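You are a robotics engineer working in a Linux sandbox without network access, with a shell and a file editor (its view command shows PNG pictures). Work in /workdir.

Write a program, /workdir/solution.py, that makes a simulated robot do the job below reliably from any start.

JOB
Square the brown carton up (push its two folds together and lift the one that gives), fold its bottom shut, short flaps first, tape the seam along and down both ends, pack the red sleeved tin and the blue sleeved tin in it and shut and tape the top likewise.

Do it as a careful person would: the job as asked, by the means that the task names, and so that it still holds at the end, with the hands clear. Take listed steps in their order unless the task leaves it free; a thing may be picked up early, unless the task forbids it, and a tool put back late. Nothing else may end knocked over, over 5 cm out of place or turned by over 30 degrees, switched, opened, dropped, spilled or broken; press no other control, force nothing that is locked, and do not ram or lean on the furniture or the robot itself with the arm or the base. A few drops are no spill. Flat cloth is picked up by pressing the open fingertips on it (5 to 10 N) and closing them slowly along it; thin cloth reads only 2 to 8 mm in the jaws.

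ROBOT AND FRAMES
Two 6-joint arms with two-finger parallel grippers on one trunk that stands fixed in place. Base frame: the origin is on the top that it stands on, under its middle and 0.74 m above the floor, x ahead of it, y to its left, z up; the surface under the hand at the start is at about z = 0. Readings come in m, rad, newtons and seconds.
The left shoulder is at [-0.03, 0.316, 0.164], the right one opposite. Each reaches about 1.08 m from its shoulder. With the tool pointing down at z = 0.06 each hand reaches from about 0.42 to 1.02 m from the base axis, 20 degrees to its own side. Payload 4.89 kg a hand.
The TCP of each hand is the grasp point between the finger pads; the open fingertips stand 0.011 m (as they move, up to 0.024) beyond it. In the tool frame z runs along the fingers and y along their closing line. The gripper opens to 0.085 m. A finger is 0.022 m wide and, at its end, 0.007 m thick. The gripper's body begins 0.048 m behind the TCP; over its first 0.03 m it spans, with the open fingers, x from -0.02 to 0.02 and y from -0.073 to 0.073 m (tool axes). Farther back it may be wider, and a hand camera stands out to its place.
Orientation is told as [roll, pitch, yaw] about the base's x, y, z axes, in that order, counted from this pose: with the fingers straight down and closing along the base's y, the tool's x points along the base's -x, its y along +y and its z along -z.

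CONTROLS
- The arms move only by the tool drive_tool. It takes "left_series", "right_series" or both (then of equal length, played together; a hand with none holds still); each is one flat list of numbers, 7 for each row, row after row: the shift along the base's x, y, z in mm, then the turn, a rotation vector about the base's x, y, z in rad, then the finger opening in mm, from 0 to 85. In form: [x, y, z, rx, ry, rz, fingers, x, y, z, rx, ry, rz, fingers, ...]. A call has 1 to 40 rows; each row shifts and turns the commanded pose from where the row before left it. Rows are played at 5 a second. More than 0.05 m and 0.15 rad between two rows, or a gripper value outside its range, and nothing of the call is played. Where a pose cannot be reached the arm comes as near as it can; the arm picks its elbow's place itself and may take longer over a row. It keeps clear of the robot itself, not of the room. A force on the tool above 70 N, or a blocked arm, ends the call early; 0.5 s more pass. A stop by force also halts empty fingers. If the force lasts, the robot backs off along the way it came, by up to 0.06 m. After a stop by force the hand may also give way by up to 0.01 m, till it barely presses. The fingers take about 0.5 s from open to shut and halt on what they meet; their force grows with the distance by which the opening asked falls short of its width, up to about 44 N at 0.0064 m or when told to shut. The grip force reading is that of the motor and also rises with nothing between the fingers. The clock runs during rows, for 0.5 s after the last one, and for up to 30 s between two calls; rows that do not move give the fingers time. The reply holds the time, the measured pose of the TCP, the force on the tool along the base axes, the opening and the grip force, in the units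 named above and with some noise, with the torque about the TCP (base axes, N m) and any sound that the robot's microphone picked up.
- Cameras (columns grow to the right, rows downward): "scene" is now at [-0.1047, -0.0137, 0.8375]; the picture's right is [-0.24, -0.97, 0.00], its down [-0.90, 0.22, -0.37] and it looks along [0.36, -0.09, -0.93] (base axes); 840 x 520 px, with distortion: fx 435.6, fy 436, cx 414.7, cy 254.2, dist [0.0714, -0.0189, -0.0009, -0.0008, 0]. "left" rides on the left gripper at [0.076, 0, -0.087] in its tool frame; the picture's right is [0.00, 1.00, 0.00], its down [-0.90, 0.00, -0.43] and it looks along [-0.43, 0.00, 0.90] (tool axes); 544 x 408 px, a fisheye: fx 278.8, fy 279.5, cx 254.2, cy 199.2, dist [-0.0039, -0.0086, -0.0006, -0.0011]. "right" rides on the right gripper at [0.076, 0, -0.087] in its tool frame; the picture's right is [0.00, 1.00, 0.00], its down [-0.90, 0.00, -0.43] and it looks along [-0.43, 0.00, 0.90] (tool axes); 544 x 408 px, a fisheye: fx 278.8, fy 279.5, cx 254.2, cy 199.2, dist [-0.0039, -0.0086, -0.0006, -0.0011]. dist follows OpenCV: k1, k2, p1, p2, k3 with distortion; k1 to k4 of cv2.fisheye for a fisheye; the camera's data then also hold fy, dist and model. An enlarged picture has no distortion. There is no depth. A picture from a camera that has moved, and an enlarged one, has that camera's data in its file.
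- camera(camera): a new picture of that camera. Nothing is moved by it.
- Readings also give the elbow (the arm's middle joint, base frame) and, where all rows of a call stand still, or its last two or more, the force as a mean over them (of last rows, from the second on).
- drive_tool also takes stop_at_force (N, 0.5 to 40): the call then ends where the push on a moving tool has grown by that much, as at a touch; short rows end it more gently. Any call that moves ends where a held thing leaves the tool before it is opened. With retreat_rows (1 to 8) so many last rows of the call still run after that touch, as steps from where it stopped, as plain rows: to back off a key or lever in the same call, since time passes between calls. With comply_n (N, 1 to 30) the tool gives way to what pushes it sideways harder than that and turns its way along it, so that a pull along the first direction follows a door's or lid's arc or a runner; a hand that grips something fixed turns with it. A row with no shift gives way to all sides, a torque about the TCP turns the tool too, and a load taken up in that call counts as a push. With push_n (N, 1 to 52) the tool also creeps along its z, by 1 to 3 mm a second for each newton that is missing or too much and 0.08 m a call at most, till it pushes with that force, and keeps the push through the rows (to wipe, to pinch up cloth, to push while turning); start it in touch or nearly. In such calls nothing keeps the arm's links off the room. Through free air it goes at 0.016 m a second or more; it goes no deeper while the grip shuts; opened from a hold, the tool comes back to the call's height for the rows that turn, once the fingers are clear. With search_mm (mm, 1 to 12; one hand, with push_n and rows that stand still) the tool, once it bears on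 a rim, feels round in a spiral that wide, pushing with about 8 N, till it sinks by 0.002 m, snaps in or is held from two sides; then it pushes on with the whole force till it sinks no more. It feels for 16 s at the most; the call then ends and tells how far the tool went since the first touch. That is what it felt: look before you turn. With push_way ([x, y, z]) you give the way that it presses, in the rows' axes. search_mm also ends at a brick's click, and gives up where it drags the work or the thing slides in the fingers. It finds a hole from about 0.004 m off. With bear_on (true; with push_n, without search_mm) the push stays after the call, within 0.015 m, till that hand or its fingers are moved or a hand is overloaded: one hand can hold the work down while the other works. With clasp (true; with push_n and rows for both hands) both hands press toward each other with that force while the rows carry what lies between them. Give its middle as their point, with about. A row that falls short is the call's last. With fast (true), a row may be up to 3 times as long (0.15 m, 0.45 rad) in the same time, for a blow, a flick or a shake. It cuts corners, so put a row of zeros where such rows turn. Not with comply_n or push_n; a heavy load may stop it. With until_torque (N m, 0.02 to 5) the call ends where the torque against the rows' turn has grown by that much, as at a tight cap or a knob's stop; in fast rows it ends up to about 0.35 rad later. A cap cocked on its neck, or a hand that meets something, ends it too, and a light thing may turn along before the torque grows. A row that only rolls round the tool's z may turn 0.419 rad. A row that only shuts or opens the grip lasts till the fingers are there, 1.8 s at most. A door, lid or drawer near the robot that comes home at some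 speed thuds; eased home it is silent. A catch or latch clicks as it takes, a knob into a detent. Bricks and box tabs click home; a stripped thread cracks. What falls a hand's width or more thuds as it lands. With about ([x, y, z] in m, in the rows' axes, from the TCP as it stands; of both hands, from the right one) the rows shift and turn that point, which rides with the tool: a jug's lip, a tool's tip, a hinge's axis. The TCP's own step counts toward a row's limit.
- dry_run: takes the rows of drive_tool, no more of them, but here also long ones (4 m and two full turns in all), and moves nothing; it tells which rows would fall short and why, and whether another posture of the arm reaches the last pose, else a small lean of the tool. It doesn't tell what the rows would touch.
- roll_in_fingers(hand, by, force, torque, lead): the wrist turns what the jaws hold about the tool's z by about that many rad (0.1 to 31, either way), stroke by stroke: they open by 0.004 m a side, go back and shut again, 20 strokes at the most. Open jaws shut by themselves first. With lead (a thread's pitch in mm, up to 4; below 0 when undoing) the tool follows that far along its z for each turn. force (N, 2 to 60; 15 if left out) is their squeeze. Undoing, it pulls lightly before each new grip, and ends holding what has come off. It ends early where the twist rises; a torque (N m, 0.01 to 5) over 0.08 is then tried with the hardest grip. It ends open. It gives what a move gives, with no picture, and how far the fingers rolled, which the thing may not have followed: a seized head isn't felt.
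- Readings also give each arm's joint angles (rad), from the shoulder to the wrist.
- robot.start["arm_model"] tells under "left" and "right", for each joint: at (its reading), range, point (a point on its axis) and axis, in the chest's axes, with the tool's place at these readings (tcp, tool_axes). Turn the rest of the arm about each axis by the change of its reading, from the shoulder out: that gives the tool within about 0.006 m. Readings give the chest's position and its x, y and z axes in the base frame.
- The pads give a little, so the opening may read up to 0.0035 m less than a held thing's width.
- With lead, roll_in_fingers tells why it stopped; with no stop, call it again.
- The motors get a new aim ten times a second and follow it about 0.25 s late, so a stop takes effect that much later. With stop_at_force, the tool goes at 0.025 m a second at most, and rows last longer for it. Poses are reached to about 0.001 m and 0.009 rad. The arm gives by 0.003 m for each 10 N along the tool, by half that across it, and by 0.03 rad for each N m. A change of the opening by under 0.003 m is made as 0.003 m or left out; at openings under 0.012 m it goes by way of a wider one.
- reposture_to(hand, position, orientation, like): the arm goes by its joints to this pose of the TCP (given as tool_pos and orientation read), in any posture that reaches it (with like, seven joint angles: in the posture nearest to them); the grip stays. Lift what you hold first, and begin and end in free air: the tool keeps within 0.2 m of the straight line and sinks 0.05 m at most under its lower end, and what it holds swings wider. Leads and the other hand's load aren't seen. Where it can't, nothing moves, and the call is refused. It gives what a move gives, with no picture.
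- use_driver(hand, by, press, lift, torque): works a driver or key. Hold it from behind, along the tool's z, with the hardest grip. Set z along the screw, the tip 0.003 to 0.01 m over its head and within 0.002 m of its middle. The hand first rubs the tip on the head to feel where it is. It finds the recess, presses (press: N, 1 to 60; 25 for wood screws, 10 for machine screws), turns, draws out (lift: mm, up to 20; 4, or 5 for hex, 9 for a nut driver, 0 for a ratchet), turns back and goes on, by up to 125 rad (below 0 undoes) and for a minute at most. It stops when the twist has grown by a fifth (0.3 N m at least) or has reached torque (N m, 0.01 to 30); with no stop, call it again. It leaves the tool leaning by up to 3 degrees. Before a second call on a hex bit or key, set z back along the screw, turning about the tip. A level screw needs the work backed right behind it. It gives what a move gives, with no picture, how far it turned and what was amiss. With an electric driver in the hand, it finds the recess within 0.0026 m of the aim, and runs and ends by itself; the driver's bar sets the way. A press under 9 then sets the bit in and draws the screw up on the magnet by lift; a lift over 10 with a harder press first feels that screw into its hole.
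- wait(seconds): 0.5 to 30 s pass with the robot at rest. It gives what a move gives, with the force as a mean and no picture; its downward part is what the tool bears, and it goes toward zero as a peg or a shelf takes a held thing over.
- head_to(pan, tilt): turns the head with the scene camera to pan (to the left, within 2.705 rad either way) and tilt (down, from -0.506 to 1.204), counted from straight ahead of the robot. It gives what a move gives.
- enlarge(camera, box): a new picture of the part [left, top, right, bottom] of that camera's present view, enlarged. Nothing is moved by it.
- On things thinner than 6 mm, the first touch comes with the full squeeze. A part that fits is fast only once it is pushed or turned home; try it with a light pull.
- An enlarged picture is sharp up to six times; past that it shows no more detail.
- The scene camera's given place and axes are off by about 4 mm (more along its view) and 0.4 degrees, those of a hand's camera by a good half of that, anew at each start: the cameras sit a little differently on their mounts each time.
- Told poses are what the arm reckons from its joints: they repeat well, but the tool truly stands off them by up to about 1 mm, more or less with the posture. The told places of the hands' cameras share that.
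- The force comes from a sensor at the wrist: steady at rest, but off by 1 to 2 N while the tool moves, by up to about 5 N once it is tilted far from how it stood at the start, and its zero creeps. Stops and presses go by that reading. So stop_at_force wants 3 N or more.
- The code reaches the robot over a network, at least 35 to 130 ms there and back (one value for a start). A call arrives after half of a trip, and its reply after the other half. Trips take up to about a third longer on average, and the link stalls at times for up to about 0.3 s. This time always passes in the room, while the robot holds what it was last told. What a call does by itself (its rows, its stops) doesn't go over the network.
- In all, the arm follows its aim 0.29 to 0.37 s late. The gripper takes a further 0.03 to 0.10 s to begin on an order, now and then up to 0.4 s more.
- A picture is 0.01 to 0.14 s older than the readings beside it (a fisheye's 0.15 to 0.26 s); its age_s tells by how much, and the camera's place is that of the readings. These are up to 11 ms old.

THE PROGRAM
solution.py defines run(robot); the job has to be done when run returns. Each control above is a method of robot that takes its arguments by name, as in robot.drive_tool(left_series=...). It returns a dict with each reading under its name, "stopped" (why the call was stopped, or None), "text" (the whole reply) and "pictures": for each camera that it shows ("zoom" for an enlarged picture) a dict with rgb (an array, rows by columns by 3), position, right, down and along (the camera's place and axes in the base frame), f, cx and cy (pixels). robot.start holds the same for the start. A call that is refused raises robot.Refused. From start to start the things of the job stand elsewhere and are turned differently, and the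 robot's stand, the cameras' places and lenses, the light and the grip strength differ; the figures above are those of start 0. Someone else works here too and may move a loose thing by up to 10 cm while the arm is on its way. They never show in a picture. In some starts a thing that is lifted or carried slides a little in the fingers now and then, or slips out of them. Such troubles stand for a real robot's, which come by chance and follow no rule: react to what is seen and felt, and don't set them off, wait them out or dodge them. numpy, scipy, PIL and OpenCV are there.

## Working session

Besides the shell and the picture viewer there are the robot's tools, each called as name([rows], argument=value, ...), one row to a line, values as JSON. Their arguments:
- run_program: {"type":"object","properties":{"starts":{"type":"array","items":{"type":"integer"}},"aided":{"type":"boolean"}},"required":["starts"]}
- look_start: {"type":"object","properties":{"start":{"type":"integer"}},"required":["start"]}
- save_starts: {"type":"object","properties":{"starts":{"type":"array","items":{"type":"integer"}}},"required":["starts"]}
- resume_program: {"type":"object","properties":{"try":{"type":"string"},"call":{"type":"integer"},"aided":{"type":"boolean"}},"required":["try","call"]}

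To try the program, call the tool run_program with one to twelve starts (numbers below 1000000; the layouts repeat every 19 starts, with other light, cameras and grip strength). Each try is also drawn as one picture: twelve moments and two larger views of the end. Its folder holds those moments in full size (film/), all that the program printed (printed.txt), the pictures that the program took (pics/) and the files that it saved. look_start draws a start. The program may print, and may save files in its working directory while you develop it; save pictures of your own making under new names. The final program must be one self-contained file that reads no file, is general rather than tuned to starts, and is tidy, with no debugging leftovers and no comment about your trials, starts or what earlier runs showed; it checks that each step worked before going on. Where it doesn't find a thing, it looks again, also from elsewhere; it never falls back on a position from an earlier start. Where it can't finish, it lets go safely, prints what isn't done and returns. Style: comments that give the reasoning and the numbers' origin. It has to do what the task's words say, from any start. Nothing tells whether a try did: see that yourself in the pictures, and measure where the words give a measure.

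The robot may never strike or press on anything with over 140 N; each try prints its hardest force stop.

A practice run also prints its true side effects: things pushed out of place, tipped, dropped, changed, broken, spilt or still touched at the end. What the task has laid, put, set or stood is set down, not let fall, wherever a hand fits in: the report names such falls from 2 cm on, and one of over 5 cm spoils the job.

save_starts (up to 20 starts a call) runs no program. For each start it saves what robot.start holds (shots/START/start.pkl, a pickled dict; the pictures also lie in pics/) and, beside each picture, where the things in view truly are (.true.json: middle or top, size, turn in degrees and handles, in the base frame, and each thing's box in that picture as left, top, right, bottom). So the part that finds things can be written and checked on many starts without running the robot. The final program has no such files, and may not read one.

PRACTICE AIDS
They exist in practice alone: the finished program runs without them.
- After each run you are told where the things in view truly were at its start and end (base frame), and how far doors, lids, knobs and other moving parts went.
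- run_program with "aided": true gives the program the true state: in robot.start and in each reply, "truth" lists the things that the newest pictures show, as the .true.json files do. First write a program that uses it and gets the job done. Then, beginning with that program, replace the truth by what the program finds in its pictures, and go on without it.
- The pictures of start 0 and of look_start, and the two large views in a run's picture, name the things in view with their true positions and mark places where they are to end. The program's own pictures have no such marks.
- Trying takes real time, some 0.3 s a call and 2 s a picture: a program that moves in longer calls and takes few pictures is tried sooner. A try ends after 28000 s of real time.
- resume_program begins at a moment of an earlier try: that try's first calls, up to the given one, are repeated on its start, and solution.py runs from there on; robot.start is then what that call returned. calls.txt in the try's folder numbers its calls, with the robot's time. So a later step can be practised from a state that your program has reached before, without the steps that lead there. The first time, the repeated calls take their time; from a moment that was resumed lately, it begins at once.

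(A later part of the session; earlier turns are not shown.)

View /workdir/v/a.png

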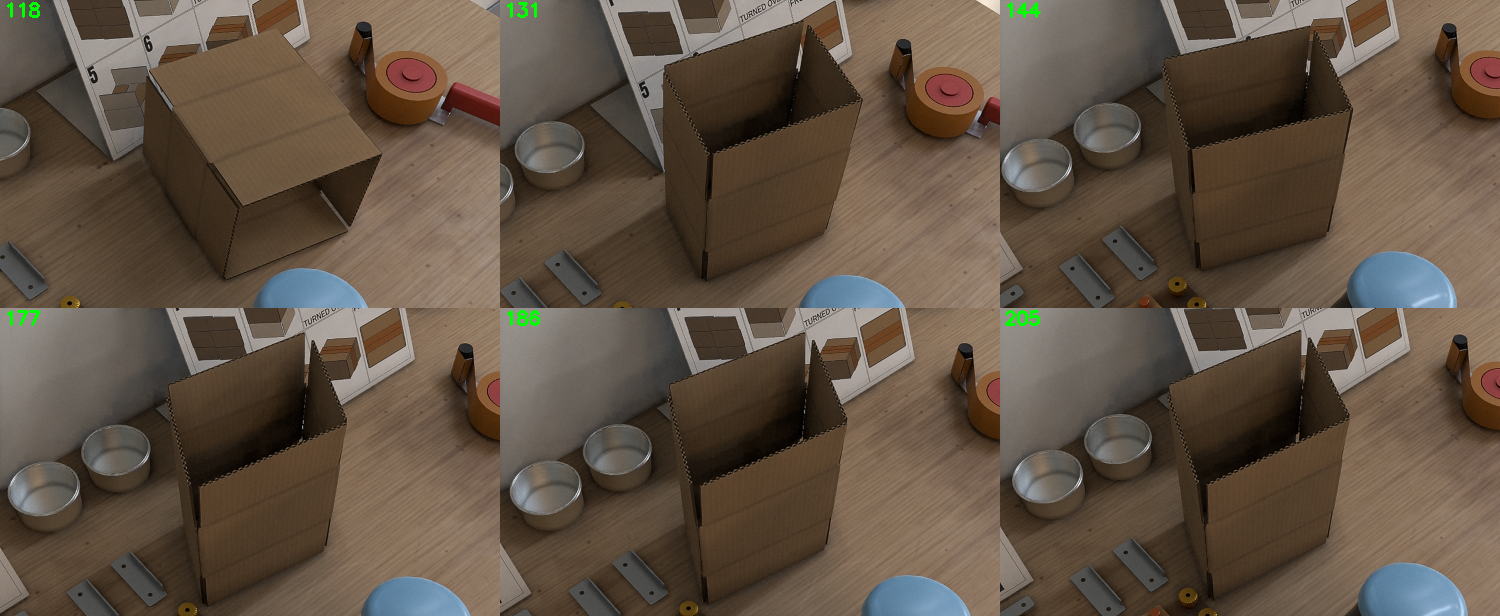

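```bash
cd /workdir; cat > /tmp/q1.py <<'E'
import sys; sys.path.insert(0,'/workdir/dev')
from see import *
def reps(r):
    g=open(r+'/replies.pkl','rb')
    while True:
        try: yield pickle.load(g)
        except EOFError: return
for r,a,b in (('runs/083_start21',119,143),('runs/083_start40',0,0)):
    for k,name,rep in reps(r):
        if a<=k<=b and name=='drive_tool':
            L,R=np.array(rep['left_tool_pos']),np.array(rep['right_tool_pos'])
            print(k,L,R,'d',L-R,'F',np.round(rep['left_wrist_force'],1),np.round(rep['right_wrist_force'],1),round(rep['left_grip_width'],3),round(rep['right_grip_width'],3),(rep['stopped'] or '')[:60])
E
python /tmp/q1.py; grep -E '^(STEP|  )' runs/083_start40/log.txt | grep -E 'STEP|BOX|TROUB' | cut -c1-170 | sed -n 1,24p; grep -n "lw" dev/spy.py | head; cat /tmp/kall_089.txt
```

```text
119 [ 0.375 -0.465  0.108] [ 0.271 -0.387  0.634] d [ 0.104 -0.078 -0.526] F [-0.7 -0.7  2. ] [ 1.4 -1.8 -0.7] 0.0 0.0 
120 [ 0.376 -0.465  0.108] [ 0.283 -0.778  0.111] d [ 0.092  0.314 -0.003] F [-0.4 -0.7  2. ] [ 2.1 -0.8  1.5] 0.0 0.06 
122 [ 0.369 -0.484  0.089] [ 0.288 -0.759  0.091] d [ 0.081  0.275 -0.002] F [-0.8 -0.4  2.1] [ 2.  -0.8  1.4] 0.0 0.06 
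123 [ 0.365 -0.502  0.089] [ 0.293 -0.741  0.092] d [ 0.073  0.239 -0.003] F [-0.1  3.2  2.3] [ 1.1 -5.   0.7] 0.0 0.06 
124 [ 0.366 -0.502  0.089] [ 0.292 -0.741  0.092] d [ 0.074  0.238 -0.003] F [1.1 3.9 2.6] [ 0.3 -5.5  0.6] 0.0 0.06 
125 [ 0.387 -0.432  0.17 ] [ 0.329 -0.674  0.163] d [0.057 0.242 0.007] F [0.9 3.4 2. ] [-3.5 -1.1  0.4] 0.0 0.061 
126 [ 0.391 -0.414  0.135] [ 0.324 -0.692  0.129] d [0.067 0.277 0.006] F [-0.9 -1.1  2.2] [-2.5  3.9  1.2] 0.0 0.06 
127 [ 0.396 -0.394  0.155] [ 0.318 -0.711  0.148] d [0.078 0.317 0.007] F [-1.1 -1.2  1.9] [-2.2  3.7  0.8] 0.0 0.06 
128 [0.29  0.385 0.502] [ 0.318 -0.711  0.148] d [-0.028  1.096  0.354] F [ 1.6 -0.4  0. ] [-2.3  3.5  0.5] 0.0 0.06 
129 [0.29  0.385 0.502] [ 0.273 -0.387  0.635] d [ 0.017  0.772 -0.132] F [ 0.8 -0.4 -0.1] [ 1.6 -2.1 -0.8] 0.0 0.06 
132 [ 0.395 -0.406  0.182] [ 0.273 -0.388  0.634] d [ 0.121 -0.018 -0.452] F [-0.5 -0.6  1.4] [ 1.6 -2.  -0.6] 0.06 0.06 
133 [ 0.395 -0.405  0.182] [ 0.3   -0.714  0.187] d [ 0.095  0.308 -0.005] F [-0.5 -0.8  1.5] [1.  0.  1.5] 0.06 0.0 
135 [ 0.389 -0.424  0.163] [ 0.306 -0.694  0.166] d [ 0.083  0.269 -0.004] F [-0.9 -0.7  1.9] [0.7 0.  1.5] 0.06 0.0 
136 [ 0.384 -0.442  0.162] [ 0.311 -0.676  0.167] d [ 0.073  0.234 -0.005] F [0.2 3.4 2.3] [ 0.5 -4.1  0.8] 0.06 0.0 
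137 [ 0.384 -0.443  0.162] [ 0.311 -0.676  0.167] d [ 0.073  0.234 -0.005] F [1.  2.7 1.6] [ 0.1 -4.   1. ] 0.06 0.0 
138 [ 0.421 -0.369  0.174] [ 0.318 -0.591  0.178] d [ 0.104  0.222 -0.004] F [0.9 2.2 1.1] [ 0.1 -3.5  0.7] 0.06 0.0 
139 [ 0.43  -0.353  0.162] [ 0.309 -0.609  0.166] d [ 0.121  0.256 -0.004] F [-0.9 -0.8  1.6] [ 1.  -0.4  1. ] 0.06 0.0 
140 [ 0.438 -0.335  0.182] [ 0.301 -0.627  0.186] d [ 0.137  0.292 -0.004] F [-0.7 -1.2  1.1] [1.1 0.  0.6] 0.06 0.0 
141 [ 0.438 -0.335  0.182] [ 0.272 -0.387  0.635] d [ 0.166  0.052 -0.453] F [-0.7 -1.1  1.3] [ 1.2 -1.9 -0.7] 0.06 0.0 
142 [0.29  0.386 0.503] [ 0.272 -0.387  0.635] d [ 0.018  0.772 -0.132] F [1. 0. 0.] [ 1.4 -1.9 -1. ] 0.06 0.0 
STEP 0 survey real 0
STEP 1 plan real 21
  !!TROUBLE ('no room to tape the box',) choose_sites:2138 folding_site:1596 best:1516
STEP 2 square the carton real 55
  BOX (357 -554 -101.3) up0 [0, 0, 0, 0] a89 err(0 -2 -0.3) 
STEP 3 stand it bottom up real 327
  BOX (335 -620 -104.6) up0 [0, 0, 0, 0] a89 err(0 -4 0.4) 
  BOX (356 -558 -106.5) up-1 [0, 0, -3, 0] a89 err(3 -16 -2.5) fb=0 lb=0
STEP 4 fold the bottom's short flaps real 399
  BOX (371 -482 -116.1) up-1 [0, 0, -3, 0] a89 err(5 -13 -4.1) fb=0 lb=0
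  BOX (373 -484 -116.2) up-1 [66, 66, -3, 0] a89 err(5 -10 0.8) fb=-2
STEP 5 fold the bottom's long flaps real 484
  BOX (377 -481 -116.7) up-1 [66, 66, 51, 51] a89 err(2 -4 0.3) fb=51
STEP 6 tape the bottom real 566
  BOX (385 -495 -136.1) up-1 [66, 66, 51, 51] a89 err(3 -5 0.9) fb=51
  BOX (385 -495 -136.1) up-1 [66, 66, 51, 51] a89 err(3 -5 0.9) fb=51
  !!TROUBLE ('the gun does not show in the fingers',) tape:2393 grip_on_gun:1320
  BOX (385 -495 -136.2) up-1 [66, 66, 51, 51] a89 err(3 -5 0.8) fb=51
  !!TROUBLE ('the gun does not show in the fingers',) tape:2393 grip_on_gun:1320
  BOX (385 -495 -136.1) up-1 [66, 66, 51, 51] a89 err(3 -5 0.9) fb=51
  !!TROUBLE ('the gun is not where it was',) tape:2363 pick:2030 loose_thing:1311 check:1306
  BOX (385 -496 -136.1) up-1 [66, 66, 51, 51] a89 err(3 -6 0.9) fb=51
  !!TROUBLE ('the gun does not show in the fingers',) tape:2393 grip_on_gun:1320
  BOX (385 -495 -136.1) up-1 [66, 66, 51, 51] a89 err(3 -5 0.9) fb=51
```

```bash
cd /workdir; cat /tmp/kall_089.txt | cut -c1-200; cut -c1-200 /tmp/kall_079.txt; grep -n "BOX" -B8 -A8 dev/spy.py | head -70; ls runs | tail -40 | tr '\n' ' '
```

```text
0  OK sim 866 cpu 42 n21   W[0.3,-0.02,45.0] S[0.28,-0.06,-83.0,-0.06] T[0.31,-0.04,25.0]+1 16s ['gunway49', 'gunway50']  
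1  OK sim 819 cpu 23 n20   W[0.29,-0.0,45.0] S[0.3,0.14,-100.0,0.06] T[0.29,-0.0,45.0]+1 6s ['gunway20']  
3  OK sim 858 cpu 36 n20   W[0.29,-0.0,45.0] S[0.3,-0.02,-83.0,-0.02] T[0.29,-0.0,45.0]+1 17s ['gunway35', 'gunway36']  
4  OK sim 875 cpu 36 n21   W[0.34,-0.07,45.0] S[0.33,-0.1,-90.0,-0.1] T[0.31,-0.08,5.0]+1 11s ['gunway51']  
5  OK sim 930 cpu 56 n22   W[0.34,-0.07,45.0] S[0.28,-0.08,-83.0,-0.08] T[0.33,-0.08,25.0]+1 10s ['gunway47', 'gunway52']  
6  OK sim 895 cpu 49 n21   W[0.32,-0.12,55.0] S[0.3,-0.11,-86.0,-0.11] T[0.33,-0.12,25.0]+1 26s ['gunway40'] {'e the carton': 5} 
7  OK sim 864 cpu 29 n21   W[0.34,-0.07,45.0] S[0.33,-0.1,-90.0,-0.1] T[0.33,-0.08,25.0]+1 10s ['gunway30']  
8  OK sim 857 cpu 29 n21   W[0.34,-0.07,45.0] S[0.33,-0.1,-90.0,-0.1] T[0.33,-0.08,25.0]+1 10s ['gunway30', 'gunway29']  
9  OK sim 825 cpu 34 n20   W[0.29,-0.0,45.0] S[0.3,-0.02,-83.0,-0.02] T[0.29,-0.0,45.0]+1 14s ['gunway29', 'gunway30']  
10  OK sim 841 cpu 27 n20   W[0.29,-0.0,45.0] S[0.3,0.08,-90.0,0.0] T[0.29,-0.0,45.0]+1 10s ['gunway35', 'gunway34']  
11  OK sim 871 cpu 33 n21   W[0.34,-0.07,45.0] S[0.33,-0.1,-90.0,-0.1] T[0.33,-0.08,25.0]+1 13s ['gunway35']  
12  OK sim 854 cpu 32 n20   W[0.29,-0.0,45.0] S[0.3,-0.02,-83.0,-0.02] T[0.29,-0.0,45.0]+1 15s ['gunway36', 'gunway37']  
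13  OK sim 923 cpu 39 n23   W[0.3,-0.02,45.0] S[0.23,-0.04,-76.0,-0.08] T[0.26,-0.08,25.0]+1 12s ['gunway55', 'gunway24', 'gunway19']  
14  OK sim 921 cpu 39 n23   W[0.3,-0.02,45.0] S[0.26,-0.02,-83.0,-0.06] T[0.23,-0.08,25.0]+1 14s ['gunway51', 'gunway21', 'gunway19']  
15  OK sim 856 cpu 51 n20   W[0.29,-0.0,45.0] S[0.3,-0.02,-83.0,-0.02] T[0.29,-0.0,45.0]+1 17s ['gunway34']  
16  OK sim 840 cpu 53 n20   W[0.29,-0.0,45.0] S[0.3,-0.02,-83.0,-0.02] T[0.29,-0.0,45.0]+1 22s ['gunway26']  
17  OK sim 850 cpu 40 n20   W[0.29,-0.0,45.0] S[0.3,-0.02,-83.0,-0.02] T[0.29,-0.0,45.0]+1 15s ['gunway33', 'gunway34']  
18  OK sim 902 cpu 45 n22   W[0.29,-0.0,45.0] S[0.23,-0.04,-76.0,-0.08] T[0.28,-0.04,25.0]+1 17s ['gunway22', 'gunway24']  

real	5m58.019s
user	11m2.460s
sys	0m3.687s
58-    T=SPY.new; f=b.frame; t=T.get('brown carton'); i=T.get('brown carton inside'); tr=None; ax=0 if abs(f[2,0])<0.5 else 1
59-    if i is not None and abs(f[2,2])>0.9: tr=np.array(i['top'][:2]),i['yaw']
60-    elif t is not None: tr=(np.array(t['centre'])-turn(Z,wrapped(t['yaw']-heading(f[:3,ax]),90))@f[:3,:3]@[0,0.077,0])[:2],t['yaw']
61-    return '(%.0f %.0f %.1f) up%d %s a%.0f'%(f[0,3]*1000,f[1,3]*1000,heading(f[:3,ax]),b.upper_end,[round(x) for x in b.folded],b.angle)+('' if tr is None else ' err(%.0f %.0f %.1f)'%(*(f[:2,3]-tr[0])*1000,wrapped(heading(f[:3,ax])-tr[1],90)))
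62-def _flaps(): return ' '.join('%s=%.0f'%(''.join(w[0] for w in k.split()[2:4]),t['now']) for k,t in sorted(SPY.new.items()) if 'now' in t and 'carton' in k)
63-_fb=find_box
64-def find_box(picture,shapes,*c):
65-    r=_fb(picture,shapes,*c); log('  find_box',_showbox(r[0]),'%.2f'%r[1]); return r
66:_wrap(Eyes,'box',lambda r,*a: log('  BOX',_showbox(r[0]),_flaps()))
67-_wrap(Eyes,'tins_in',lambda r,*a: log('  TINS IN',r,[(k[:4],t['centre'],t['yaw']) for k,t in SPY.new.items() if 'sleeved' in k]))
68-_wrap(Eyes,'grip_on_gun',lambda r,s,a,g: log('  GUN IN HAND roller off',(apply(g@inverse(r),ROLLER)-ROLLER)*1000,'pitch %.1f'%np.degrees(twist(r,g)[1])))
69-_st=shows_tape
70-def shows_tape(p,b,*e):
71-    r=_st(p,b,*e); log('  TAPE',e,r); return r
72-_w=Cell.press
73-def _press(s,arm,direction,*a):
74-    _w(s,arm,direction,*a); j=SPY.job
075_start138 075_start139 075_start140 075_start141 075_start147 075_start151 075_start152 075_start158 076_start153 076_start155 076_start156 076_start157 076_start163 076_start165 076_start166 076_start170 076_start171 076_start176 076_start177 076_start196 077_start2 078_start190 078_start194 078_start195 078_start199 078_start200 078_start201 078_start203 078_start204 078_start208 078_start214 078_start215 078_start234 079_start2 080_start2 081_start2 082_start2 082_start21 083_start21 083_start40 
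```

```bash
cd /workdir; sleep 200; cat /tmp/kall_089.txt | cut -c1-200; cat > /tmp/e090.py <<'E'
exec(open('/tmp/ed1.py').read())
sub('c_things.py','''        slant = 2 * half[1] * (X * cos(self.angle) - Y * sin(self.angle))   # the wall at +y stays where it is
        behind, ahead = half * (Y - X), half * (Y + X)
''','''        slant = 2 * half[1] * (X * cos(self.angle) - Y * sin(self.angle))
        wall = -slant / 2 if self.upper_end else half * Y   # while it lies, its frame goes with the wall at +y
        behind, ahead = wall - half * X, wall + half * X
''')
sub('d_see.py','''    for k in (2, 3, 0, 1) if box.upper_end''','''    if not box.shut and max(box.folded[:2]) < 30:   # open at both ends, it may stand racked
        fits = [fit_box(picture, box.but(angle=angle)) for angle in range(70, 111, 5)]
        box = max(fits, key=lambda fit: fit[1] - RACK * abs(fit[0].angle - 90))[0]
    for k in (2, 3, 0, 1) if box.upper_end''')
sub('d_see.py','def fit_shape(','RACK = 0.002\ndef fit_shape(')
E
cat /tmp/ed1.py
```

```text
0  OK sim 866 cpu 27 n21   W[0.3,-0.02,45.0] S[0.28,-0.06,-83.0,-0.06] T[0.31,-0.04,25.0]+1 10s ['gunway49', 'gunway50']  
1  OK sim 819 cpu 19 n20   W[0.29,-0.0,45.0] S[0.3,0.14,-100.0,0.06] T[0.29,-0.0,45.0]+1 5s ['gunway20']  
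3  OK sim 857 cpu 27 n20   W[0.29,-0.0,45.0] S[0.3,-0.02,-83.0,-0.02] T[0.29,-0.0,45.0]+1 11s ['gunway35', 'gunway36']  
4  OK sim 875 cpu 26 n21   W[0.34,-0.07,45.0] S[0.33,-0.1,-90.0,-0.1] T[0.31,-0.08,5.0]+1 9s ['gunway51']  
5  OK sim 939 cpu 40 n22   W[0.34,-0.07,45.0] S[0.28,-0.08,-83.0,-0.08] T[0.33,-0.08,25.0]+1 7s ['gunway47', 'gunway52']  [('tape the top', ['tape', 'travel'], (-0.007, 'w3-Ofingers', 'left'))]
6  OK sim 894 cpu 39 n21   W[0.32,-0.12,55.0] S[0.3,-0.11,-86.0,-0.11] T[0.33,-0.12,25.0]+1 21s ['gunway40'] {'e the carton': 5} 
7  OK sim 865 cpu 30 n21   W[0.34,-0.07,45.0] S[0.33,-0.1,-90.0,-0.1] T[0.33,-0.08,25.0]+1 13s ['gunway30']  
8  OK sim 859 cpu 27 n21   W[0.34,-0.07,45.0] S[0.33,-0.1,-90.0,-0.1] T[0.33,-0.08,25.0]+1 10s ['gunway30', 'gunway29']  
9  OK sim 824 cpu 32 n20   W[0.29,-0.0,45.0] S[0.3,-0.02,-83.0,-0.02] T[0.29,-0.0,45.0]+1 16s ['gunway29', 'gunway30']  
10  OK sim 841 cpu 26 n20   W[0.29,-0.0,45.0] S[0.3,0.08,-90.0,0.0] T[0.29,-0.0,45.0]+1 10s ['gunway35', 'gunway34']  
11  OK sim 872 cpu 28 n21   W[0.34,-0.07,45.0] S[0.33,-0.1,-90.0,-0.1] T[0.33,-0.08,25.0]+1 10s ['gunway35']  
12  OK sim 855 cpu 35 n20   W[0.29,-0.0,45.0] S[0.3,-0.02,-83.0,-0.02] T[0.29,-0.0,45.0]+1 13s ['gunway36', 'gunway37']  
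13  OK sim 921 cpu 40 n23   W[0.3,-0.02,45.0] S[0.23,-0.04,-76.0,-0.08] T[0.26,-0.08,25.0]+1 13s ['gunway55', 'gunway24', 'gunway19']  
14  OK sim 926 cpu 48 n23   W[0.3,-0.02,45.0] S[0.26,-0.02,-83.0,-0.06] T[0.23,-0.08,25.0]+1 13s ['gunway51', 'gunway21', 'gunway19']  
15  OK sim 856 cpu 52 n20   W[0.29,-0.0,45.0] S[0.3,-0.02,-83.0,-0.02] T[0.29,-0.0,45.0]+1 23s ['gunway34']  
16  OK sim 841 cpu 50 n20   W[0.29,-0.0,45.0] S[0.3,-0.02,-83.0,-0.02] T[0.29,-0.0,45.0]+1 20s ['gunway26']  
17  OK sim 850 cpu 46 n20   W[0.29,-0.0,45.0] S[0.3,-0.02,-83.0,-0.02] T[0.29,-0.0,45.0]+1 18s ['gunway33', 'gunway34']  
18  OK sim 902 cpu 43 n22   W[0.29,-0.0,45.0] S[0.23,-0.04,-76.0,-0.08] T[0.28,-0.04,25.0]+1 18s ['gunway22', 'gunway24']  
import re
def sub(f,a,b,n=1):
    p='/workdir/src/'+f; s=open(p).read()
    assert s.count(a)>=1,(f,a[:70]); assert n==0 or s.count(a)==n,(f,s.count(a),a[:70])
    open(p,'w').write(s.replace(a,b))
def cut(f,a,b,new):
    """replace from the start of a up to (not including) b"""
    p='/workdir/src/'+f; s=open(p).read(); assert s.count(a)==1,(f,s.count(a),a[:60]); i=s.index(a); j=s.index(b,i+1) if b else len(s)
    open(p,'w').write(s[:i]+new+s[j:])
```

```bash
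cd /workdir; python /tmp/e090.py; head -c 1500 runs/083_start21/truth.jsonl | tail -c 300; python - <<'E'
import json
l=[json.loads(x) for x in open('/workdir/runs/083_start21/truth.jsonl')][30]
print({k:(str(v)[:200]) for k,v in l.items()})
E
du -sh runs/078_start190 runs/083_start21; ls runs/078_start190
```

```text
op_z": [0.0, 0.042]}], "q": [[0.096, -0.801, 1.899, 1.599, 2.096, -0.002], [0.086, -0.806, 1.902, 1.606, 2.086, -0.014]], "w": [0.0851, 0.0851], "corr": [[0.9999795907746353, -0.001043530171207454, 0.006303100742867582, 0.0023777786776669804], [0.0010263057247899333, 0.9999957323767635, 0.0027353107{'call': '143', 'cam': 'scene', 'truth': "[{'name': 'brown carton', 'centre': [0.299, -0.445, 0.127], 'size': [0.2, 0.101, 0.004], 'yaw': -112.0, 'tilt': 90, 'foot_top_z': [0.076, 0.177]}, {'name': 'red sleeved tin', 'centre': [0.039, -0.202,", 'q': '[[0.091, -0.803, 1.901, 1.606, 2.093, -0.009], [0.093, -0.6, 1.398, 1.199, 2.093, -0.01]]', 'w': '[0.0599, 0.0]', 'corr': '[[0.9999795907746353, -0.001043530171207454, 0.006303100742867582, 0.0023777786776669804], [0.0010263057247899333, 0.9999957323767635, 0.0027353107354747028, 0.0012570986459710123], [-0.00630592822288', 'box': '[[[-0.4226182617406996, -0.9063077870366512, 4.0248150902606524e-16, 0.37], [-0.9063077870366513, 0.42261826174069966, -1.8768020992463426e-16, -0.48], [0.0, -4.440892098500623e-16, -0.999999999999999', 'shapes': '[[[[-0.2926542356576003, -0.9562183319470862, 4.246462434785264e-16, 0.34766269524910814], [-0.9562183319470863, 0.29265423565760035, -1.2996458827245776e-16, -0.5586150799802913], [0.0, -4.4408920985', 'by': "['accomplish', 'attempt', 'look_around', 'look', 'glance']", 'held': '{}', 'places': "{'gun': [[0.9555429725637848, -0.29485187397058815, 0.0, 0.26767244065546636], [0.2948518739705878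, 0.9555429725637848, 0.0, -0.9552276058216264], [0.0, 0.0, 1.0000000000000004, 0.0], [0.0, 0.0, 0.0, ", 'step': "fold the bottom's short flaps"}
176M	runs/078_start190
225M	runs/083_start21
calls.txt
film
film.png
log.txt
pics
printed.txt
replies.pkl
solution.py
state00.pkl
state01.pkl
state02.pkl
state03.pkl
state04.pkl
state05.pkl
state06.pkl
state07.pkl
state08.pkl
state09.pkl
state10.pkl
state11.pkl
state12.pkl
state13.pkl
state14.pkl
truth.jsonl
```

```bash
cd /workdir; cat > /tmp/q2.py <<'E'
import sys; sys.path.insert(0,'/workdir/dev')
from see import *
for r in sys.argv[1:]:
  for l,D in logged(r):
    if l['cam']!='zoom' or not l.get('box'): continue
    b=box_of(l['box'])
    if b.shut or not b.upper_end or max(b.folded[:2])>30: continue
    t=next((t for t in l['truth'] if t['name']=='brown carton'),None)
    if not t or t['tilt']!=90: continue
    p=picture_of(l,D); t0=time.time()
    b,s0=S.fit_box(p,b,(0.03,12))
    fits=[S.fit_box(p,b.but(angle=a)) for a in range(65,116,5)]
    def err(b):
        f=b.frame; wall=S.apply(f,[0,0.077*S.sin(b.angle),0])
        return '%.0fmm %.1fdeg'%(1000*(wall[:2]-t['centre'][:2])@f[:2,1], S.wrapped(S.heading(f[:3,0])-t['yaw'],180))
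    best=max(fits,key=lambda f:f[1])[0]
    print(r[-12:],l['call'],' '.join('%2.0f'%(100*s) for _,s in fits),'|',best.angle,err(best),'| 90:',err(fits[5][0]),S.fit_shape(p,b).folded,'%.1fs'%(time.time()-t0),flush=True)
E
export OMP_NUM_THREADS=1; (python /tmp/q2.py 083_start21 083_start40 082_start21 | head -40 > /tmp/q2a.txt &) ; python /tmp/q2.py 078_start190 078_start194 078_start195 078_start199 078_start200 078_start201 078_start203 078_start204 078_start208 078_start214; sleep 20; cat /tmp/q2a.txt
```

```text
078_start190 85 52 52 54 68 76 70 63 63 60 46 43 | 85 -0mm 0.4deg | 90: -9mm -4.6deg (0, 0, 0, -3) 3.4s
078_start190 96 45 45 48 51 62 58 53 51 45 43 34 | 85 -4mm 1.0deg | 90: -2mm 0.2deg (0, 0, 0, 3) 2.7s
078_start195 76 59 59 61 75 77 71 62 69 55 50 46 | 85 1mm 0.1deg | 90: -6mm -3.0deg (0, -3, 0, 0) 3.4s
078_start195 87 47 49 54 57 70 61 58 55 42 40 38 | 85 -1mm 1.0deg | 90: -1mm -1.6deg (0, -3, -3, 0) 2.9s
078_start199 65 41 52 53 65 74 70 63 58 55 45 49 | 85 -2mm 2.2deg | 90: -4mm -2.7deg (0, 0, 0, 0) 3.1s
078_start199 76 42 46 50 54 62 71 55 50 51 46 41 | 90 0mm 0.4deg | 90: 0mm 0.4deg (0, -3, 3, -3) 3.2s
078_start199 85 44 44 51 56 62 67 55 51 48 35 31 | 90 -2mm -0.3deg | 90: -2mm -0.3deg (0, -3, -6, -9) 2.2s
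078_start200 62 36 50 53 65 74 73 67 56 54 40 38 | 85 -2mm 3.5deg | 90: -2mm -0.8deg (0, -3, 0, 0) 2.7s
078_start200 73 44 43 45 49 54 71 60 54 48 36 34 | 90 1mm 0.7deg | 90: 1mm 0.7deg (0, -3, 3, -3) 1.9s
078_start200 82 42 43 45 50 61 68 54 49 45 41 35 | 90 1mm 0.4deg | 90: 1mm 0.4deg (0, 0, -6, -9) 2.0s
078_start201 76 35 49 51 63 75 80 73 68 60 46 41 | 90 0mm -0.4deg | 90: 0mm -0.4deg (0, -3, 0, -3) 2.0s
078_start201 87 43 45 50 52 58 70 58 55 54 39 35 | 90 0mm 0.6deg | 90: 0mm 0.6deg (0, 0, 0, -3) 1.9s
078_start203 84 54 39 53 67 76 70 65 61 52 46 42 | 85 1mm 1.7deg | 90: -7mm -3.4deg (0, 0, 0, 0) 2.0s
078_start203 95 41 47 51 55 64 60 51 45 49 36 34 | 85 -4mm 1.4deg | 90: -3mm 0.1deg (0, 0, -3, 0) 2.9s
078_start204 83 55 53 59 65 76 70 64 64 47 51 33 | 85 0mm 2.0deg | 90: -1mm -0.7deg (0, 0, 0, 0) 2.5s
078_start204 94 43 44 46 53 64 63 52 51 49 40 33 | 85 -3mm -0.3deg | 90: 0mm 0.5deg (0, 3, 0, 0) 2.6s
078_start208 72 39 51 55 61 68 76 66 64 53 50 34 | 90 1mm -0.5deg | 90: 1mm -0.5deg (-3, 0, 0, 0) 2.9s
078_start208 83 43 45 50 53 64 65 56 58 50 47 38 | 90 -2mm -0.3deg | 90: -2mm -0.3deg (0, 0, 0, 0) 2.5s
078_start214 76 39 54 55 67 75 71 67 67 46 48 39 | 85 -1mm 1.0deg | 90: -1mm -3.1deg (0, -3, 0, 0) 3.4s
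078_start214 87 40 47 46 53 64 64 57 54 52 37 34 | 90 -1mm -0.8deg | 90: -1mm -0.8deg (0, -3, 0, -3) 3.2s
083_start21 131 57 56 54 60 78 62 61 50 47 37 38 | 85 -3mm -0.9deg | 90: -2mm -3.0deg (0, 0, 0, 0) 2.1s
083_start21 144 35 61 65 62 74 68 59 58 56 33 34 | 85 -1mm 1.3deg | 90: -7mm -3.6deg (0, 0, 0, 0) 1.9s
083_start21 156 35 59 50 60 68 69 58 58 57 34 41 | 90 -9mm -4.3deg | 90: -9mm -4.3deg (0, 0, -3, 3) 2.9s
083_start21 168 34 58 61 62 61 69 54 57 54 53 40 | 90 -9mm -4.4deg | 90: -9mm -4.4deg (0, 0, -6, 3) 3.0s
083_start21 177 55 57 72 57 55 51 50 51 50 53 32 | 75 -4mm -2.3deg | 90: 1mm -1.0deg (0, 0, -3, -6) 3.0s
083_start21 186 40 39 43 46 55 51 52 54 47 45 40 | 85 -29mm -17.4deg | 90: -34mm -23.2deg (0, 0, -9, -9) 2.0s
083_start21 195 41 42 37 56 56 49 48 42 44 43 35 | 80 -12mm -14.0deg | 90: -23mm -18.0deg (0, 0, -3, -6) 1.9s
083_start21 205 39 41 33 52 58 54 54 50 41 41 38 | 85 -16mm -18.8deg | 90: -23mm -23.8deg (-3, 0, 0, -6) 2.7s
083_start21 231 38 34 33 46 50 52 47 45 45 36 31 | 90 -52mm -20.8deg | 90: -52mm -20.8deg (0, 0, -6, 0) 2.3s
083_start21 243 37 33 32 48 52 52 51 45 32 38 35 | 90 -52mm -21.0deg | 90: -52mm -21.0deg (0, 0, -6, 0) 1.7s
083_start21 252 49 49 48 55 58 52 51 51 45 48 46 | 85 -7mm 1.3deg | 90: -1mm 2.0deg (33, 0, -12, -6) 3.0s
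083_start40 101 34 53 52 57 75 61 61 56 48 39 37 | 85 -6mm 0.7deg | 90: -9mm -2.5deg (0, 0, 0, 0) 2.8s
083_start40 116 56 57 61 66 74 68 62 57 54 50 39 | 85 -7mm 1.3deg | 90: -11mm -5.1deg (0, 0, -3, 0) 2.9s
```

```bash
cd /workdir; cat > /tmp/e091.py <<'E'
exec(open('/tmp/ed1.py').read())
cut('d_see.py','    if not box.shut and max(box.folded[:2]) < 30:','    for k in (2, 3, 0, 1)','''    if not box.shut:   # it may stand racked, until its short flaps wedge it square
        angles = box.angle + sweep(-12, 12, 2) if max(box.folded[:2]) < 30 else [90]
        box = best_fit(picture, [box.but(angle=angle) for angle in angles])[0]
''')
sub('d_see.py','RACK = 0.002\n','')
sub('d_see.py','"""The lying box with its walls, or the standing one with its upper flaps, at the angles that they show."""','"""The box with its walls, and while it stands its upper flaps, at the angles that they show."""')
sub('e_job.py','''    """The tool before a grip. For taping the left hand is at the end of its reach and leant far, so it comes straight down."""
    return raised(tool, APPROACH) if is_near(grip, TAPING_GRIPS["left"], 0.02, 15) else drawn_back(tool, APPROACH)''','''    """The tool before a grip. For taping a hand is at the end of its reach and leant far, so it comes straight down."""
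    is_for_taping = any(is_near(grip, taping_grip, 0.02, 15) for taping_grip in TAPING_GRIPS.values())
    return raised(tool, APPROACH) if is_for_taping else drawn_back(tool, APPROACH)''')
sub('e_job.py','''        grip = self.eyes.grip_on_gun(worker, grip)
''','''        if worker is self.left:   # the right one's camera sees only the handle's end
            grip = self.eyes.grip_on_gun(worker, grip)
''')
E
python /tmp/e091.py; export OMP_NUM_THREADS=1; python dev/kmock.py 2 | cut -c1-400 & WHERE=stop python dev/kmock.py 5 | cut -c1-400; wait; python dev/build.py dev 083_start40 6
```

```text
5  OK sim 939 cpu 61 n22   W[0.34,-0.07,45.0] S[0.28,-0.08,-83.0,-0.08] T[0.33,-0.08,25.0]+1 12s ['gunway47', 'gunway52']  [('tape the top', ['tape', 'travel'], (-0.007, 'w3-Ofingers', 'left'))]
2  OK sim 1084 cpu 94 n25 {'steer': 4}  W[0.37,-0.48,65.0] S[0.36,-0.51,-96.0,-0.61] T[0.39,-0.42,5.0]+1 38s ['gunway21', 'gunway20'] {'it bottom up': 4, 'the box over': 6, 's long flaps': 6} [('tape the bottom', ['tape', 'fold_back'], (-0.002, 'w2-Oupper', 'left'))]
resume 083_start40 call 160
```

resume_program(try="083_start40", call=160, aided=true)

```text
start 40: the program ran to its end; ended at 851 s after 150 calls; force stops 0; side effects: none; picture: runs/084_start40/film.png
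truly, at the start (base frame, m): red sleeved tin middle [0.213, -0.409, 0.021], turned -15.0 degrees; brown carton inside top [0.135, -0.673, 0.079], turned -44.0 degrees; blue sleeved tin middle [0.483, -0.457, 0.021], turned -83.0 degrees; leaflet middle [0.597, 0.05, 0.133], turned -90.0 degrees; flat strap middle [0.466, 0.05, 0.015], turned -90.0 degrees; flat strap middle [0.418, 0.05, 0.015], turned -90.0 degrees; tack pin middle [0.324, -0.205, 0.025], turned -90.0 degrees; end handle middle [0.425, -0.218, 0.009], turned -90.0 degrees; tack pin middle [0.324, -0.25, 0.025], turned -90.0 degrees; tack pin middle [0.281, -0.205, 0.025], turned -90.0 degrees; red tape gun middle [0.268, -0.961, 0.029], turned 17.0 degrees; end handle middle [0.425, -0.293, 0.009], turned -90.0 degrees; tack pin middle [0.281, -0.25, 0.025], turned -90.0 degrees; round pie tin middle [0.62, -0.27, 0.023], turned -90.0 degrees; tack pin middle [0.238, -0.205, 0.025], turned -90.0 degrees; brown carton back bottom flap middle [0.212, -0.809, 0.011], turned to 0.0 degrees (shut 90.0, open 0.0)
truly, at the end (base frame, m): brown carton middle [0.317, -0.433, 0.127], turned -132.0 degrees; red sleeved tin middle [0.041, -0.13, 0.021], turned -45.0 degrees; brown carton inside top [0.375, -0.484, 0.171], turned -132.0 degrees; blue sleeved tin middle [0.147, -0.132, 0.021], turned 137.0 degrees; brown carton front bottom flap middle [0.34, -0.453, 0.201], turned to 51.7 degrees (shut 90.0, open 0.0)
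truly, parts that move: brown carton back bottom flap turns from 90 (shut) to 0 (open) degrees: 0 at the start, -1.5 to 90.3 on the way, 51.8 at the end; brown carton back wall turns from 90 (shut) to 0 (open) degrees: 178 at the start, 45.4 to 178 on the way, 90.6 at the end; brown carton back top flap turns from 90 (shut) to 0 (open) degrees: 0 at the start, -1.2 to 2.1 on the way, -0.4 at the end; brown carton front top flap turns from 90 (shut) to 0 (open) degrees: 0 at the start, 0 to 1.8 on the way, 1.1 at the end; brown carton left top flap turns from 90 (shut) to 0 (open) degrees: 0 at the start, 0 to 0.1 on the way, 0.1 at the end; brown carton right top flap turns from 90 (shut) to 0 (open) degrees: -0 at the start, -0 to -0 on the way, -0 at the end; brown carton left wall turns from 90 (shut) to 0 (open) degrees: 2 at the start, 2 to 134.6 on the way, 89.4 at the end; brown carton front bottom flap turns from 90 (shut) to 0 (open) degrees: 0 at the start, -2.3 to 90.3 on the way, 51.7 at the end
Letting go and looking again: no tape is coming off the roll.
Letting go and looking again: a move was stopped (stopped in row 6 (right hand): the held thing left the tool; the commanded pose is now the measured one).
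Letting go and looking again: no room to get at the gun.
Letting go and looking again: no room to get at the gun.
Letting go and looking again: no room to get at the gun.
Letting go and looking again: no room to get at the gun.
Letting go and looking again: no room to get at the gun.
Letting go and looking again: no room to get at the gun.
Letting go and looking again: the right arm has no room to work on the gun.
Letting go and looking again: the right arm has no room to work on the gun.
Letting go and looking again: the right arm has no room to work on the gun.
Letting go and looking again: the right arm has no room to work on the gun.
Letting go and looking again: the right arm has no room to work on the gun.
GAVE UP in 6 tape the bottom : it did not work in 6 tries [('accomplish', 2500)]
steps 6@160 real 409
```

```bash
cd /workdir; grep -E '^(STEP|  )' runs/084_start40/log.txt | grep -vE 'rooms|find_box' | cut -c1-200 | sed -n 1,50p; cat dev/t.sh
```

```text
STEP 6 tape the bottom real 0
  BOX (382 -496 -137.7) up-1 [66, 66, 51, 51] a90 err(1 -5 0.3) fb=50
  find gun (270 -961 16.5) 0.52 true (268 -961 17.0)
  again gun (271 -960 16.5) 0.52 was (269 -968 18.0) true (268 -961 17.0)
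      roller [-112.     0.7  127.1] F [-5.5 -0.4 -0.1]
      roller [-111.7    0.8  148.7] F [-5.2 -0.2 -0.5]
      roller [-111.3    0.5  173.1] F [-6.4 -0.2  0.8]
      roller [-92.6   0.2 188.4] F [-0.1  0.9 10.3]
      roller [-67.2  -0.4 188.4] F [-0.9  0.2 10.8]
  !!TROUBLE ('no tape is coming off the roll',) tape:2414
  !!TROUBLE ('a move was stopped (stopped in row 6 (right hand): the held thing left the tool; the commanded pose is now the measured one)',) let_go:2025 put:2066 travel:628 fold_back:652 drive:563
  BOX (348 -435 -137.4) up-1 [66, 66, 90, 90] a90 err(0 -2 0.6) fb=52
  TAPE (-1, 0) False
  find gun (21 -101 -72.7) 0.43 true -
  find gun (15 -102 -59.4) 0.43 true -
  find gun (15 -100 -59.2) 0.43 true -
  find gun (646 -612 98.8) 0.39 true -
  find gun (0 0 0.0) 0.00 true (613 -487 -81.0)
  find gun (0 0 0.0) 0.00 true -
  find gun (15 -113 -36.2) 0.38 true -
  find gun (0 0 0.0) 0.00 true -
  find gun (21 -101 -75.3) 0.42 true -
  again gun (17 -104 -63.3) 0.41 was (15 -100 -59.2) true -
  find red tin (0 0 0.0) 0.00 true (41 -130 45.0)
  again red tin (44 -136 39.3) 0.48 was (41 -132 44.5) true (41 -130 45.0)
  BOX (373 -485 -131.5) up-1 [66, 66, 90, 90] a90 err(-2 -1 0.5) fb=52
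  TAPE (-1, 0) False
  !!TROUBLE ('no room to fetch the gun',) fetch_gun:2118 fetching:1581 best:1521
  !!TROUBLE ('no room to get at the gun',) fetch_gun:2120 freeing:1732 best:1521
  find gun (21 -102 -72.9) 0.43 true -
  again gun (17 -104 -63.1) 0.41 was (15 -100 -59.2) true -
  find red tin (0 0 0.0) 0.00 true (41 -130 45.0)
  again red tin (45 -136 38.4) 0.48 was (44 -136 39.3) true (41 -130 45.0)
  BOX (373 -485 -131.4) up-1 [66, 66, 90, 90] a90 err(-2 -1 0.6) fb=52
  TAPE (-1, 0) False
  !!TROUBLE ('no room to fetch the gun',) fetch_gun:2118 fetching:1581 best:1521
  !!TROUBLE ('no room to get at the gun',) fetch_gun:2120 freeing:1732 best:1521
  find gun (21 -101 -73.9) 0.42 true -
  again gun (17 -104 -63.3) 0.41 was (15 -100 -59.2) true -
  find red tin (0 0 0.0) 0.00 true (41 -130 45.0)
  again red tin (44 -136 38.2) 0.48 was (45 -136 38.4) true (41 -130 45.0)
  BOX (373 -485 -131.5) up-1 [66, 66, 90, 90] a90 err(-2 -1 0.5) fb=52
  TAPE (-1, 0) False
  !!TROUBLE ('no room to fetch the gun',) fetch_gun:2118 fetching:1581 best:1521
  !!TROUBLE ('no room to get at the gun',) fetch_gun:2120 freeing:1732 best:1521
  find gun (21 -100 -76.9) 0.42 true -
  again gun (18 -106 -63.2) 0.41 was (15 -100 -59.2) true -
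  find red tin (0 0 0.0) 0.00 true (41 -130 45.0)
  again red tin (44 -136 37.7) 0.48 was (44 -136 38.2) true (41 -130 45.0)
  BOX (373 -485 -131.4) up-1 [66, 66, 90, 90] a90 err(-2 -1 0.6) fb=52
#!/bin/bash
# t.sh RUN step n: compact tail of a step's log
W=170 /workdir/dev/l.sh $1 $2 $2 | sed 's/_drive:[0-9]*//g; s/ M\[[^]]*\]//' | awk '/roller/{printf " => %s",$0; next}{printf "\n%s",$0}' | sed 's/  */ /g' | tail -${3:-30}; echo
```

View /workdir/runs/084_start40/film.png

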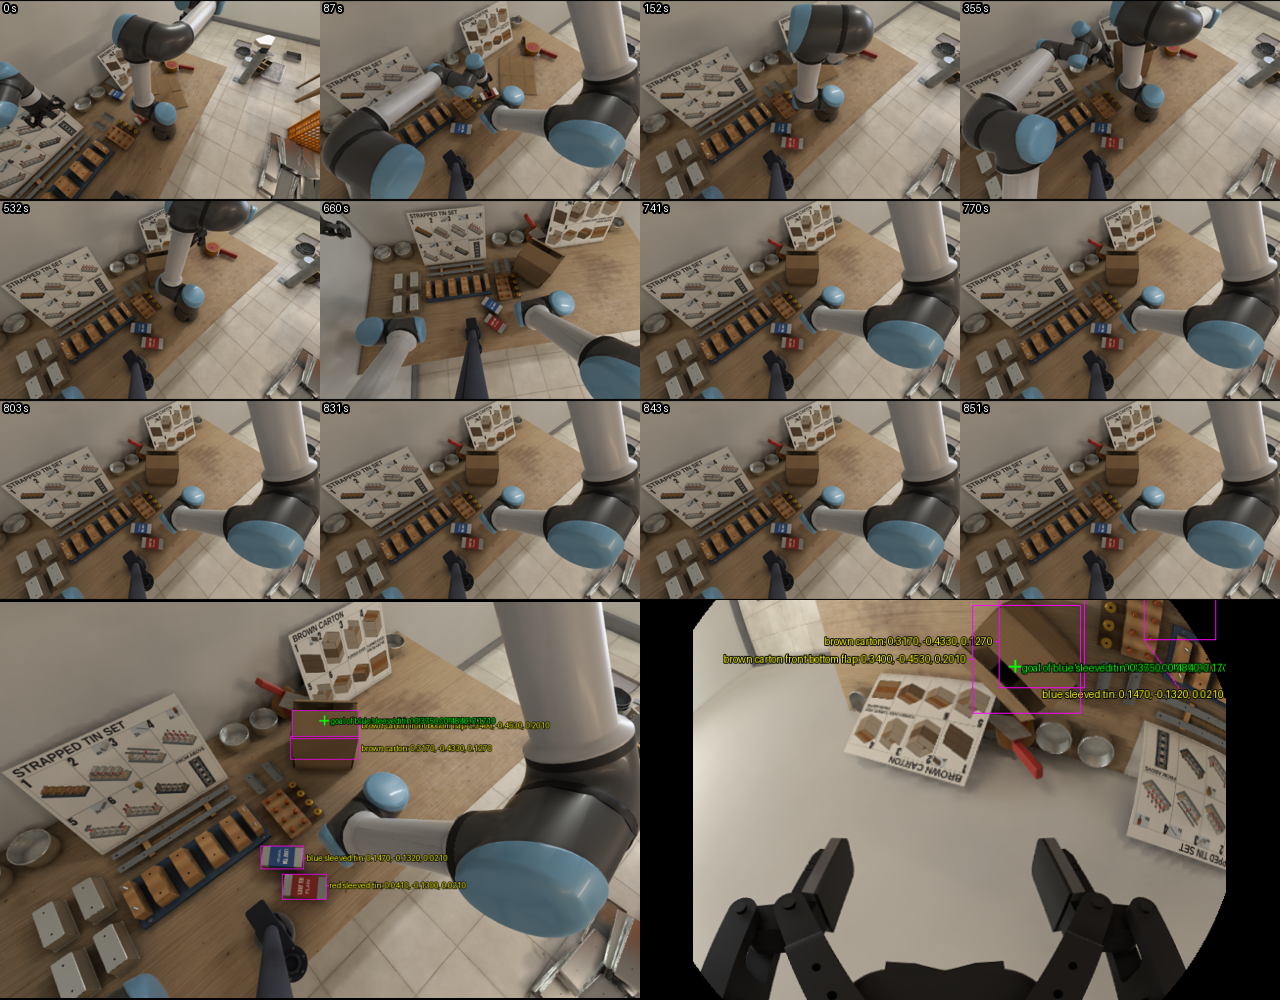

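```bash
cd /workdir; W=220 dev/l.sh 084_start40 6 6 | sed -n 12,75p; ls runs/084_start40/film
```

```text
  rooms [2]
173 hand_picture:1254/wait:570 t=565 |l p[289,385,503] F[0.3,-0.5,3.3] M[-0.15,0.26,0.07] w0.0 |r p[216,-1004,112] F[0.3,-1.0,-1.8] M[0.15,-0.09,0.17] w50.0
174 loose_thing:1314/hand_picture:1258 t=565 camera right
  find gun (270 -961 16.5) 0.52 true (268 -961 17.0)
  again gun (271 -960 16.5) 0.52 was (269 -968 18.0) true (268 -961 17.0)
175 tape:2368/pick:2039 t=568 |r p[217,-996,80] F[0.2,-1.1,-1.4] M[0.13,-0.05,0.2] w50.0
176 tape:2368/pick:2040 t=570 |r p[217,-995,32] F[-0.1,-1.3,-1.7] M[0.16,-0.13,0.2] w50.0
177 pick:2041/grip:567 t=572 |r p[217,-995,33] F[0.1,-1.3,-1.3] M[0.16,-0.02,0.17] w21.8
178 tape:2369/lift:2050 t=574 |r p[217,-995,82] F[0.1,-1.2,-6.2] M[-0.02,0.17,0.2] w21.8
  rooms [9]
181 tape:2404/hold_down:2392 t=596 |l p[346,-527,196] F[0.4,1.0,7.8] M[-0.21,-0.03,0.15] w85.5
182 hold_down:2393/press:578 t=598 |l p[345,-527,194] F[0.4,2.4,9.5] M[-0.2,0.01,0.18] w85.8
183 hold_down:2393/press:578 t=599 |l p[345,-527,193] F[-0.1,0.9,11.6] M[-0.24,0.12,0.15] w85.8
184 hold_down:2393/press:578 t=601 |l p[345,-527,193] F[-0.3,0.8,13.4] M[-0.29,0.13,0.18] w85.8
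185 hold_down:2393/press:578 t=602 |l p[345,-527,193] F[-0.1,0.6,15.0] M[-0.3,0.15,0.13] w85.8
186 tape:2405 t=604 |r p[492,-401,332] F[0.5,1.4,-3.8] M[-0.35,0.0,0.11] w21.8
187 tape:2409/stroke:2385 t=607 |r p[474,-418,332] F[3.6,4.7,-3.5] M[0.36,-0.66,-0.09] w21.8
188 stroke:2386/press:578 t=608 |r p[473,-419,332] F[4.3,5.4,-3.9] M[0.39,-0.87,-0.11] w21.8
      roller [-112.     0.7  127.1] F [-5.5 -0.4 -0.1]
189 tape:2409/stroke:2385 t=610 |r p[472,-419,354] F[4.2,5.0,-4.3] M[0.37,-0.89,-0.12] w21.8
      roller [-111.7    0.8  148.7] F [-5.2 -0.2 -0.5]
190 tape:2409/stroke:2385 t=613 |r p[473,-419,379] F[4.0,4.5,-3.9] M[0.37,-0.76,-0.11] w21.8
191 stroke:2386/press:578 t=614 |r p[472,-420,378] F[5.1,5.9,-3.0] M[0.48,-0.86,-0.09] w22.6
      roller [-111.3    0.5  173.1] F [-6.4 -0.2  0.8]
192 tape:2411 t=618 |r p[463,-428,400] F[0.5,1.3,-3.5] M[-0.38,-0.01,0.1] w21.8
193 tape:2412/stroke:2385 t=619 |r p[464,-427,394] F[0.6,1.3,1.9] M[-0.27,0.05,0.07] w21.8
194 stroke:2386/press:578 t=621 |r p[465,-427,393] F[1.2,0.8,6.5] M[-0.18,0.1,0.05] w21.8
      roller [-92.6   0.2 188.4] F [-0.1  0.9 10.3]
195 tape:2412/stroke:2385 t=624 |r p[431,-456,394] F[1.4,2.2,4.2] M[-0.09,0.04,0.1] w21.8
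196 stroke:2386/press:578 t=625 |r p[432,-456,394] F[1.3,1.8,7.0] M[-0.09,0.11,0.1] w21.8
      roller [-67.2  -0.4 188.4] F [-0.9  0.2 10.8]
  !!TROUBLE ('no tape is coming off the roll',) tape:2414
197 open:2055/grip:567 t=627 |l p[345,-527,193] F[-0.5,2.1,14.7] M[-0.26,0.13,0.11] w85.8
  find_box (351 -417 -102.8) up-1 [66, 66, 90, 90] a90 err(-33 80 32.2) 0.40
199 let_go:2020/withdraw:597 t=634 |l p[327,-417,267] F[-1.2,-16.2,10.2] M[1.52,-0.75,-0.93] w84.4 |r p[430,-450,468] F[0.5,18.1,-15.0] M[0.87,-0.54,-0.71] w31.1
200 travel:628/fold_back:652 t=635 |l p[390,-342,343] F[-1.3,1.0,-0.6] M[-0.17,-0.15,0.11] w85.1 H:thud STOP stopped in row 6 (right hand): the held thing left the tool; the commanded pose is now the
201 open:2055/grip:567 t=637 |l p[390,-342,343] F[-0.7,0.8,0.1] M[-0.1,-0.08,0.05] w85.1
202 open:2055/grip:567 t=638 |r p[431,-456,471] F[-0.1,1.5,0.3] M[-0.22,-0.05,0.06] w15.9
  find_box (372 -432 -126.2) up-1 [66, 66, 90, 90] a90 err(24 -1 11.8) 0.47
204 let_go:2020/withdraw:597 t=643 |l p[390,-342,343] F[-0.8,0.9,-0.2] M[-0.14,-0.09,0.05] w85.1 |r p[431,-456,471] F[0.1,1.4,0.2] M[-0.21,-0.03,0.07] w15.9
  find_box (347 -433 -139.1) up-1 [66, 66, 90, 90] a90 err(-1 -2 -1.1) 0.73
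  BOX (348 -435 -137.4) up-1 [66, 66, 90, 90] a90 err(0 -2 0.6) fb=52
  TAPE (-1, 0) False
  find gun (21 -101 -72.7) 0.43 true -
  find gun (15 -102 -59.4) 0.43 true -
  find gun (15 -100 -59.2) 0.43 true -
215 hand_picture:1254/wait:570 t=667 |l p[540,-30,360] F[-0.3,0.2,-0.7] M[-0.05,-0.07,0.01] w85.1 |r p[272,-387,635] F[-0.9,-1.8,-2.0] M[0.1,-0.18,0.18] w15.9
216 views:1267/hand_picture:1258 t=667 camera left
  find gun (646 -612 98.8) 0.39 true -
219 hand_picture:1254/wait:570 t=675 |l p[290,384,503] F[0.0,-0.5,3.2] M[-0.14,0.23,0.06] w85.1 |r p[400,-450,360] F[-0.3,-0.8,0.0] M[0.12,-0.05,0.01] w15.9
220 views:1267/hand_picture:1258 t=675 camera right
  find gun (0 0 0.0) 0.00 true (613 -487 -81.0)
222 hand_picture:1254/wait:570 t=678 |l p[290,385,503] F[0.2,-0.6,3.1] M[-0.13,0.25,0.07] w85.1 |r p[300,-700,359] F[-0.2,-0.3,-0.1] M[0.07,-0.02,0.0] w15.9
223 views:1267/hand_picture:1258 t=678 camera right
  find gun (0 0 0.0) 0.00 true -
226 hand_picture:1254/wait:570 t=686 |l p[200,81,360] F[-0.2,0.0,-0.7] M[0.0,-0.05,0.01] w85.1 |r p[273,-387,635] F[-1.5,-1.8,-1.9] M[0.12,-0.24,0.23] w15.9
227 views:1267/hand_picture:1258 t=686 camera left
  find gun (15 -113 -36.2) 0.38 true -
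229 hand_picture:1254/wait:570 t=690 |l p[400,249,361] F[-0.3,-0.4,-0.4] M[0.03,-0.03,0.01] w85.1 |r p[273,-387,635] F[-1.2,-1.8,-2.2] M[0.1,-0.22,0.22] w15.9
230 views:1267/hand_picture:1258 t=690 camera left
  find gun (0 0 0.0) 0.00 true -
  rooms [5, 7]
  find_box (350 -437 -133.0) up-1 [66, 66, 90, 90] a90 err(1 3 0.0) 0.54
234 steer:2200/clasp:2271 t=702 |l p[451,-340,163] F[0.4,1.7,-2.1] M[-0.33,0.17,0.06] w60.3 |r p[254,-540,162] F[0.1,1.2,0.2] M[-0.18,-0.03,0.06] w0.0
00_0s.png
01_87s.png
02_152s.png
03_355s.png
04_532s.png
05_660s.png
06_741s.png
07_770s.png
08_803s.png
09_831s.png
10_843s.png
11_851s.png
```

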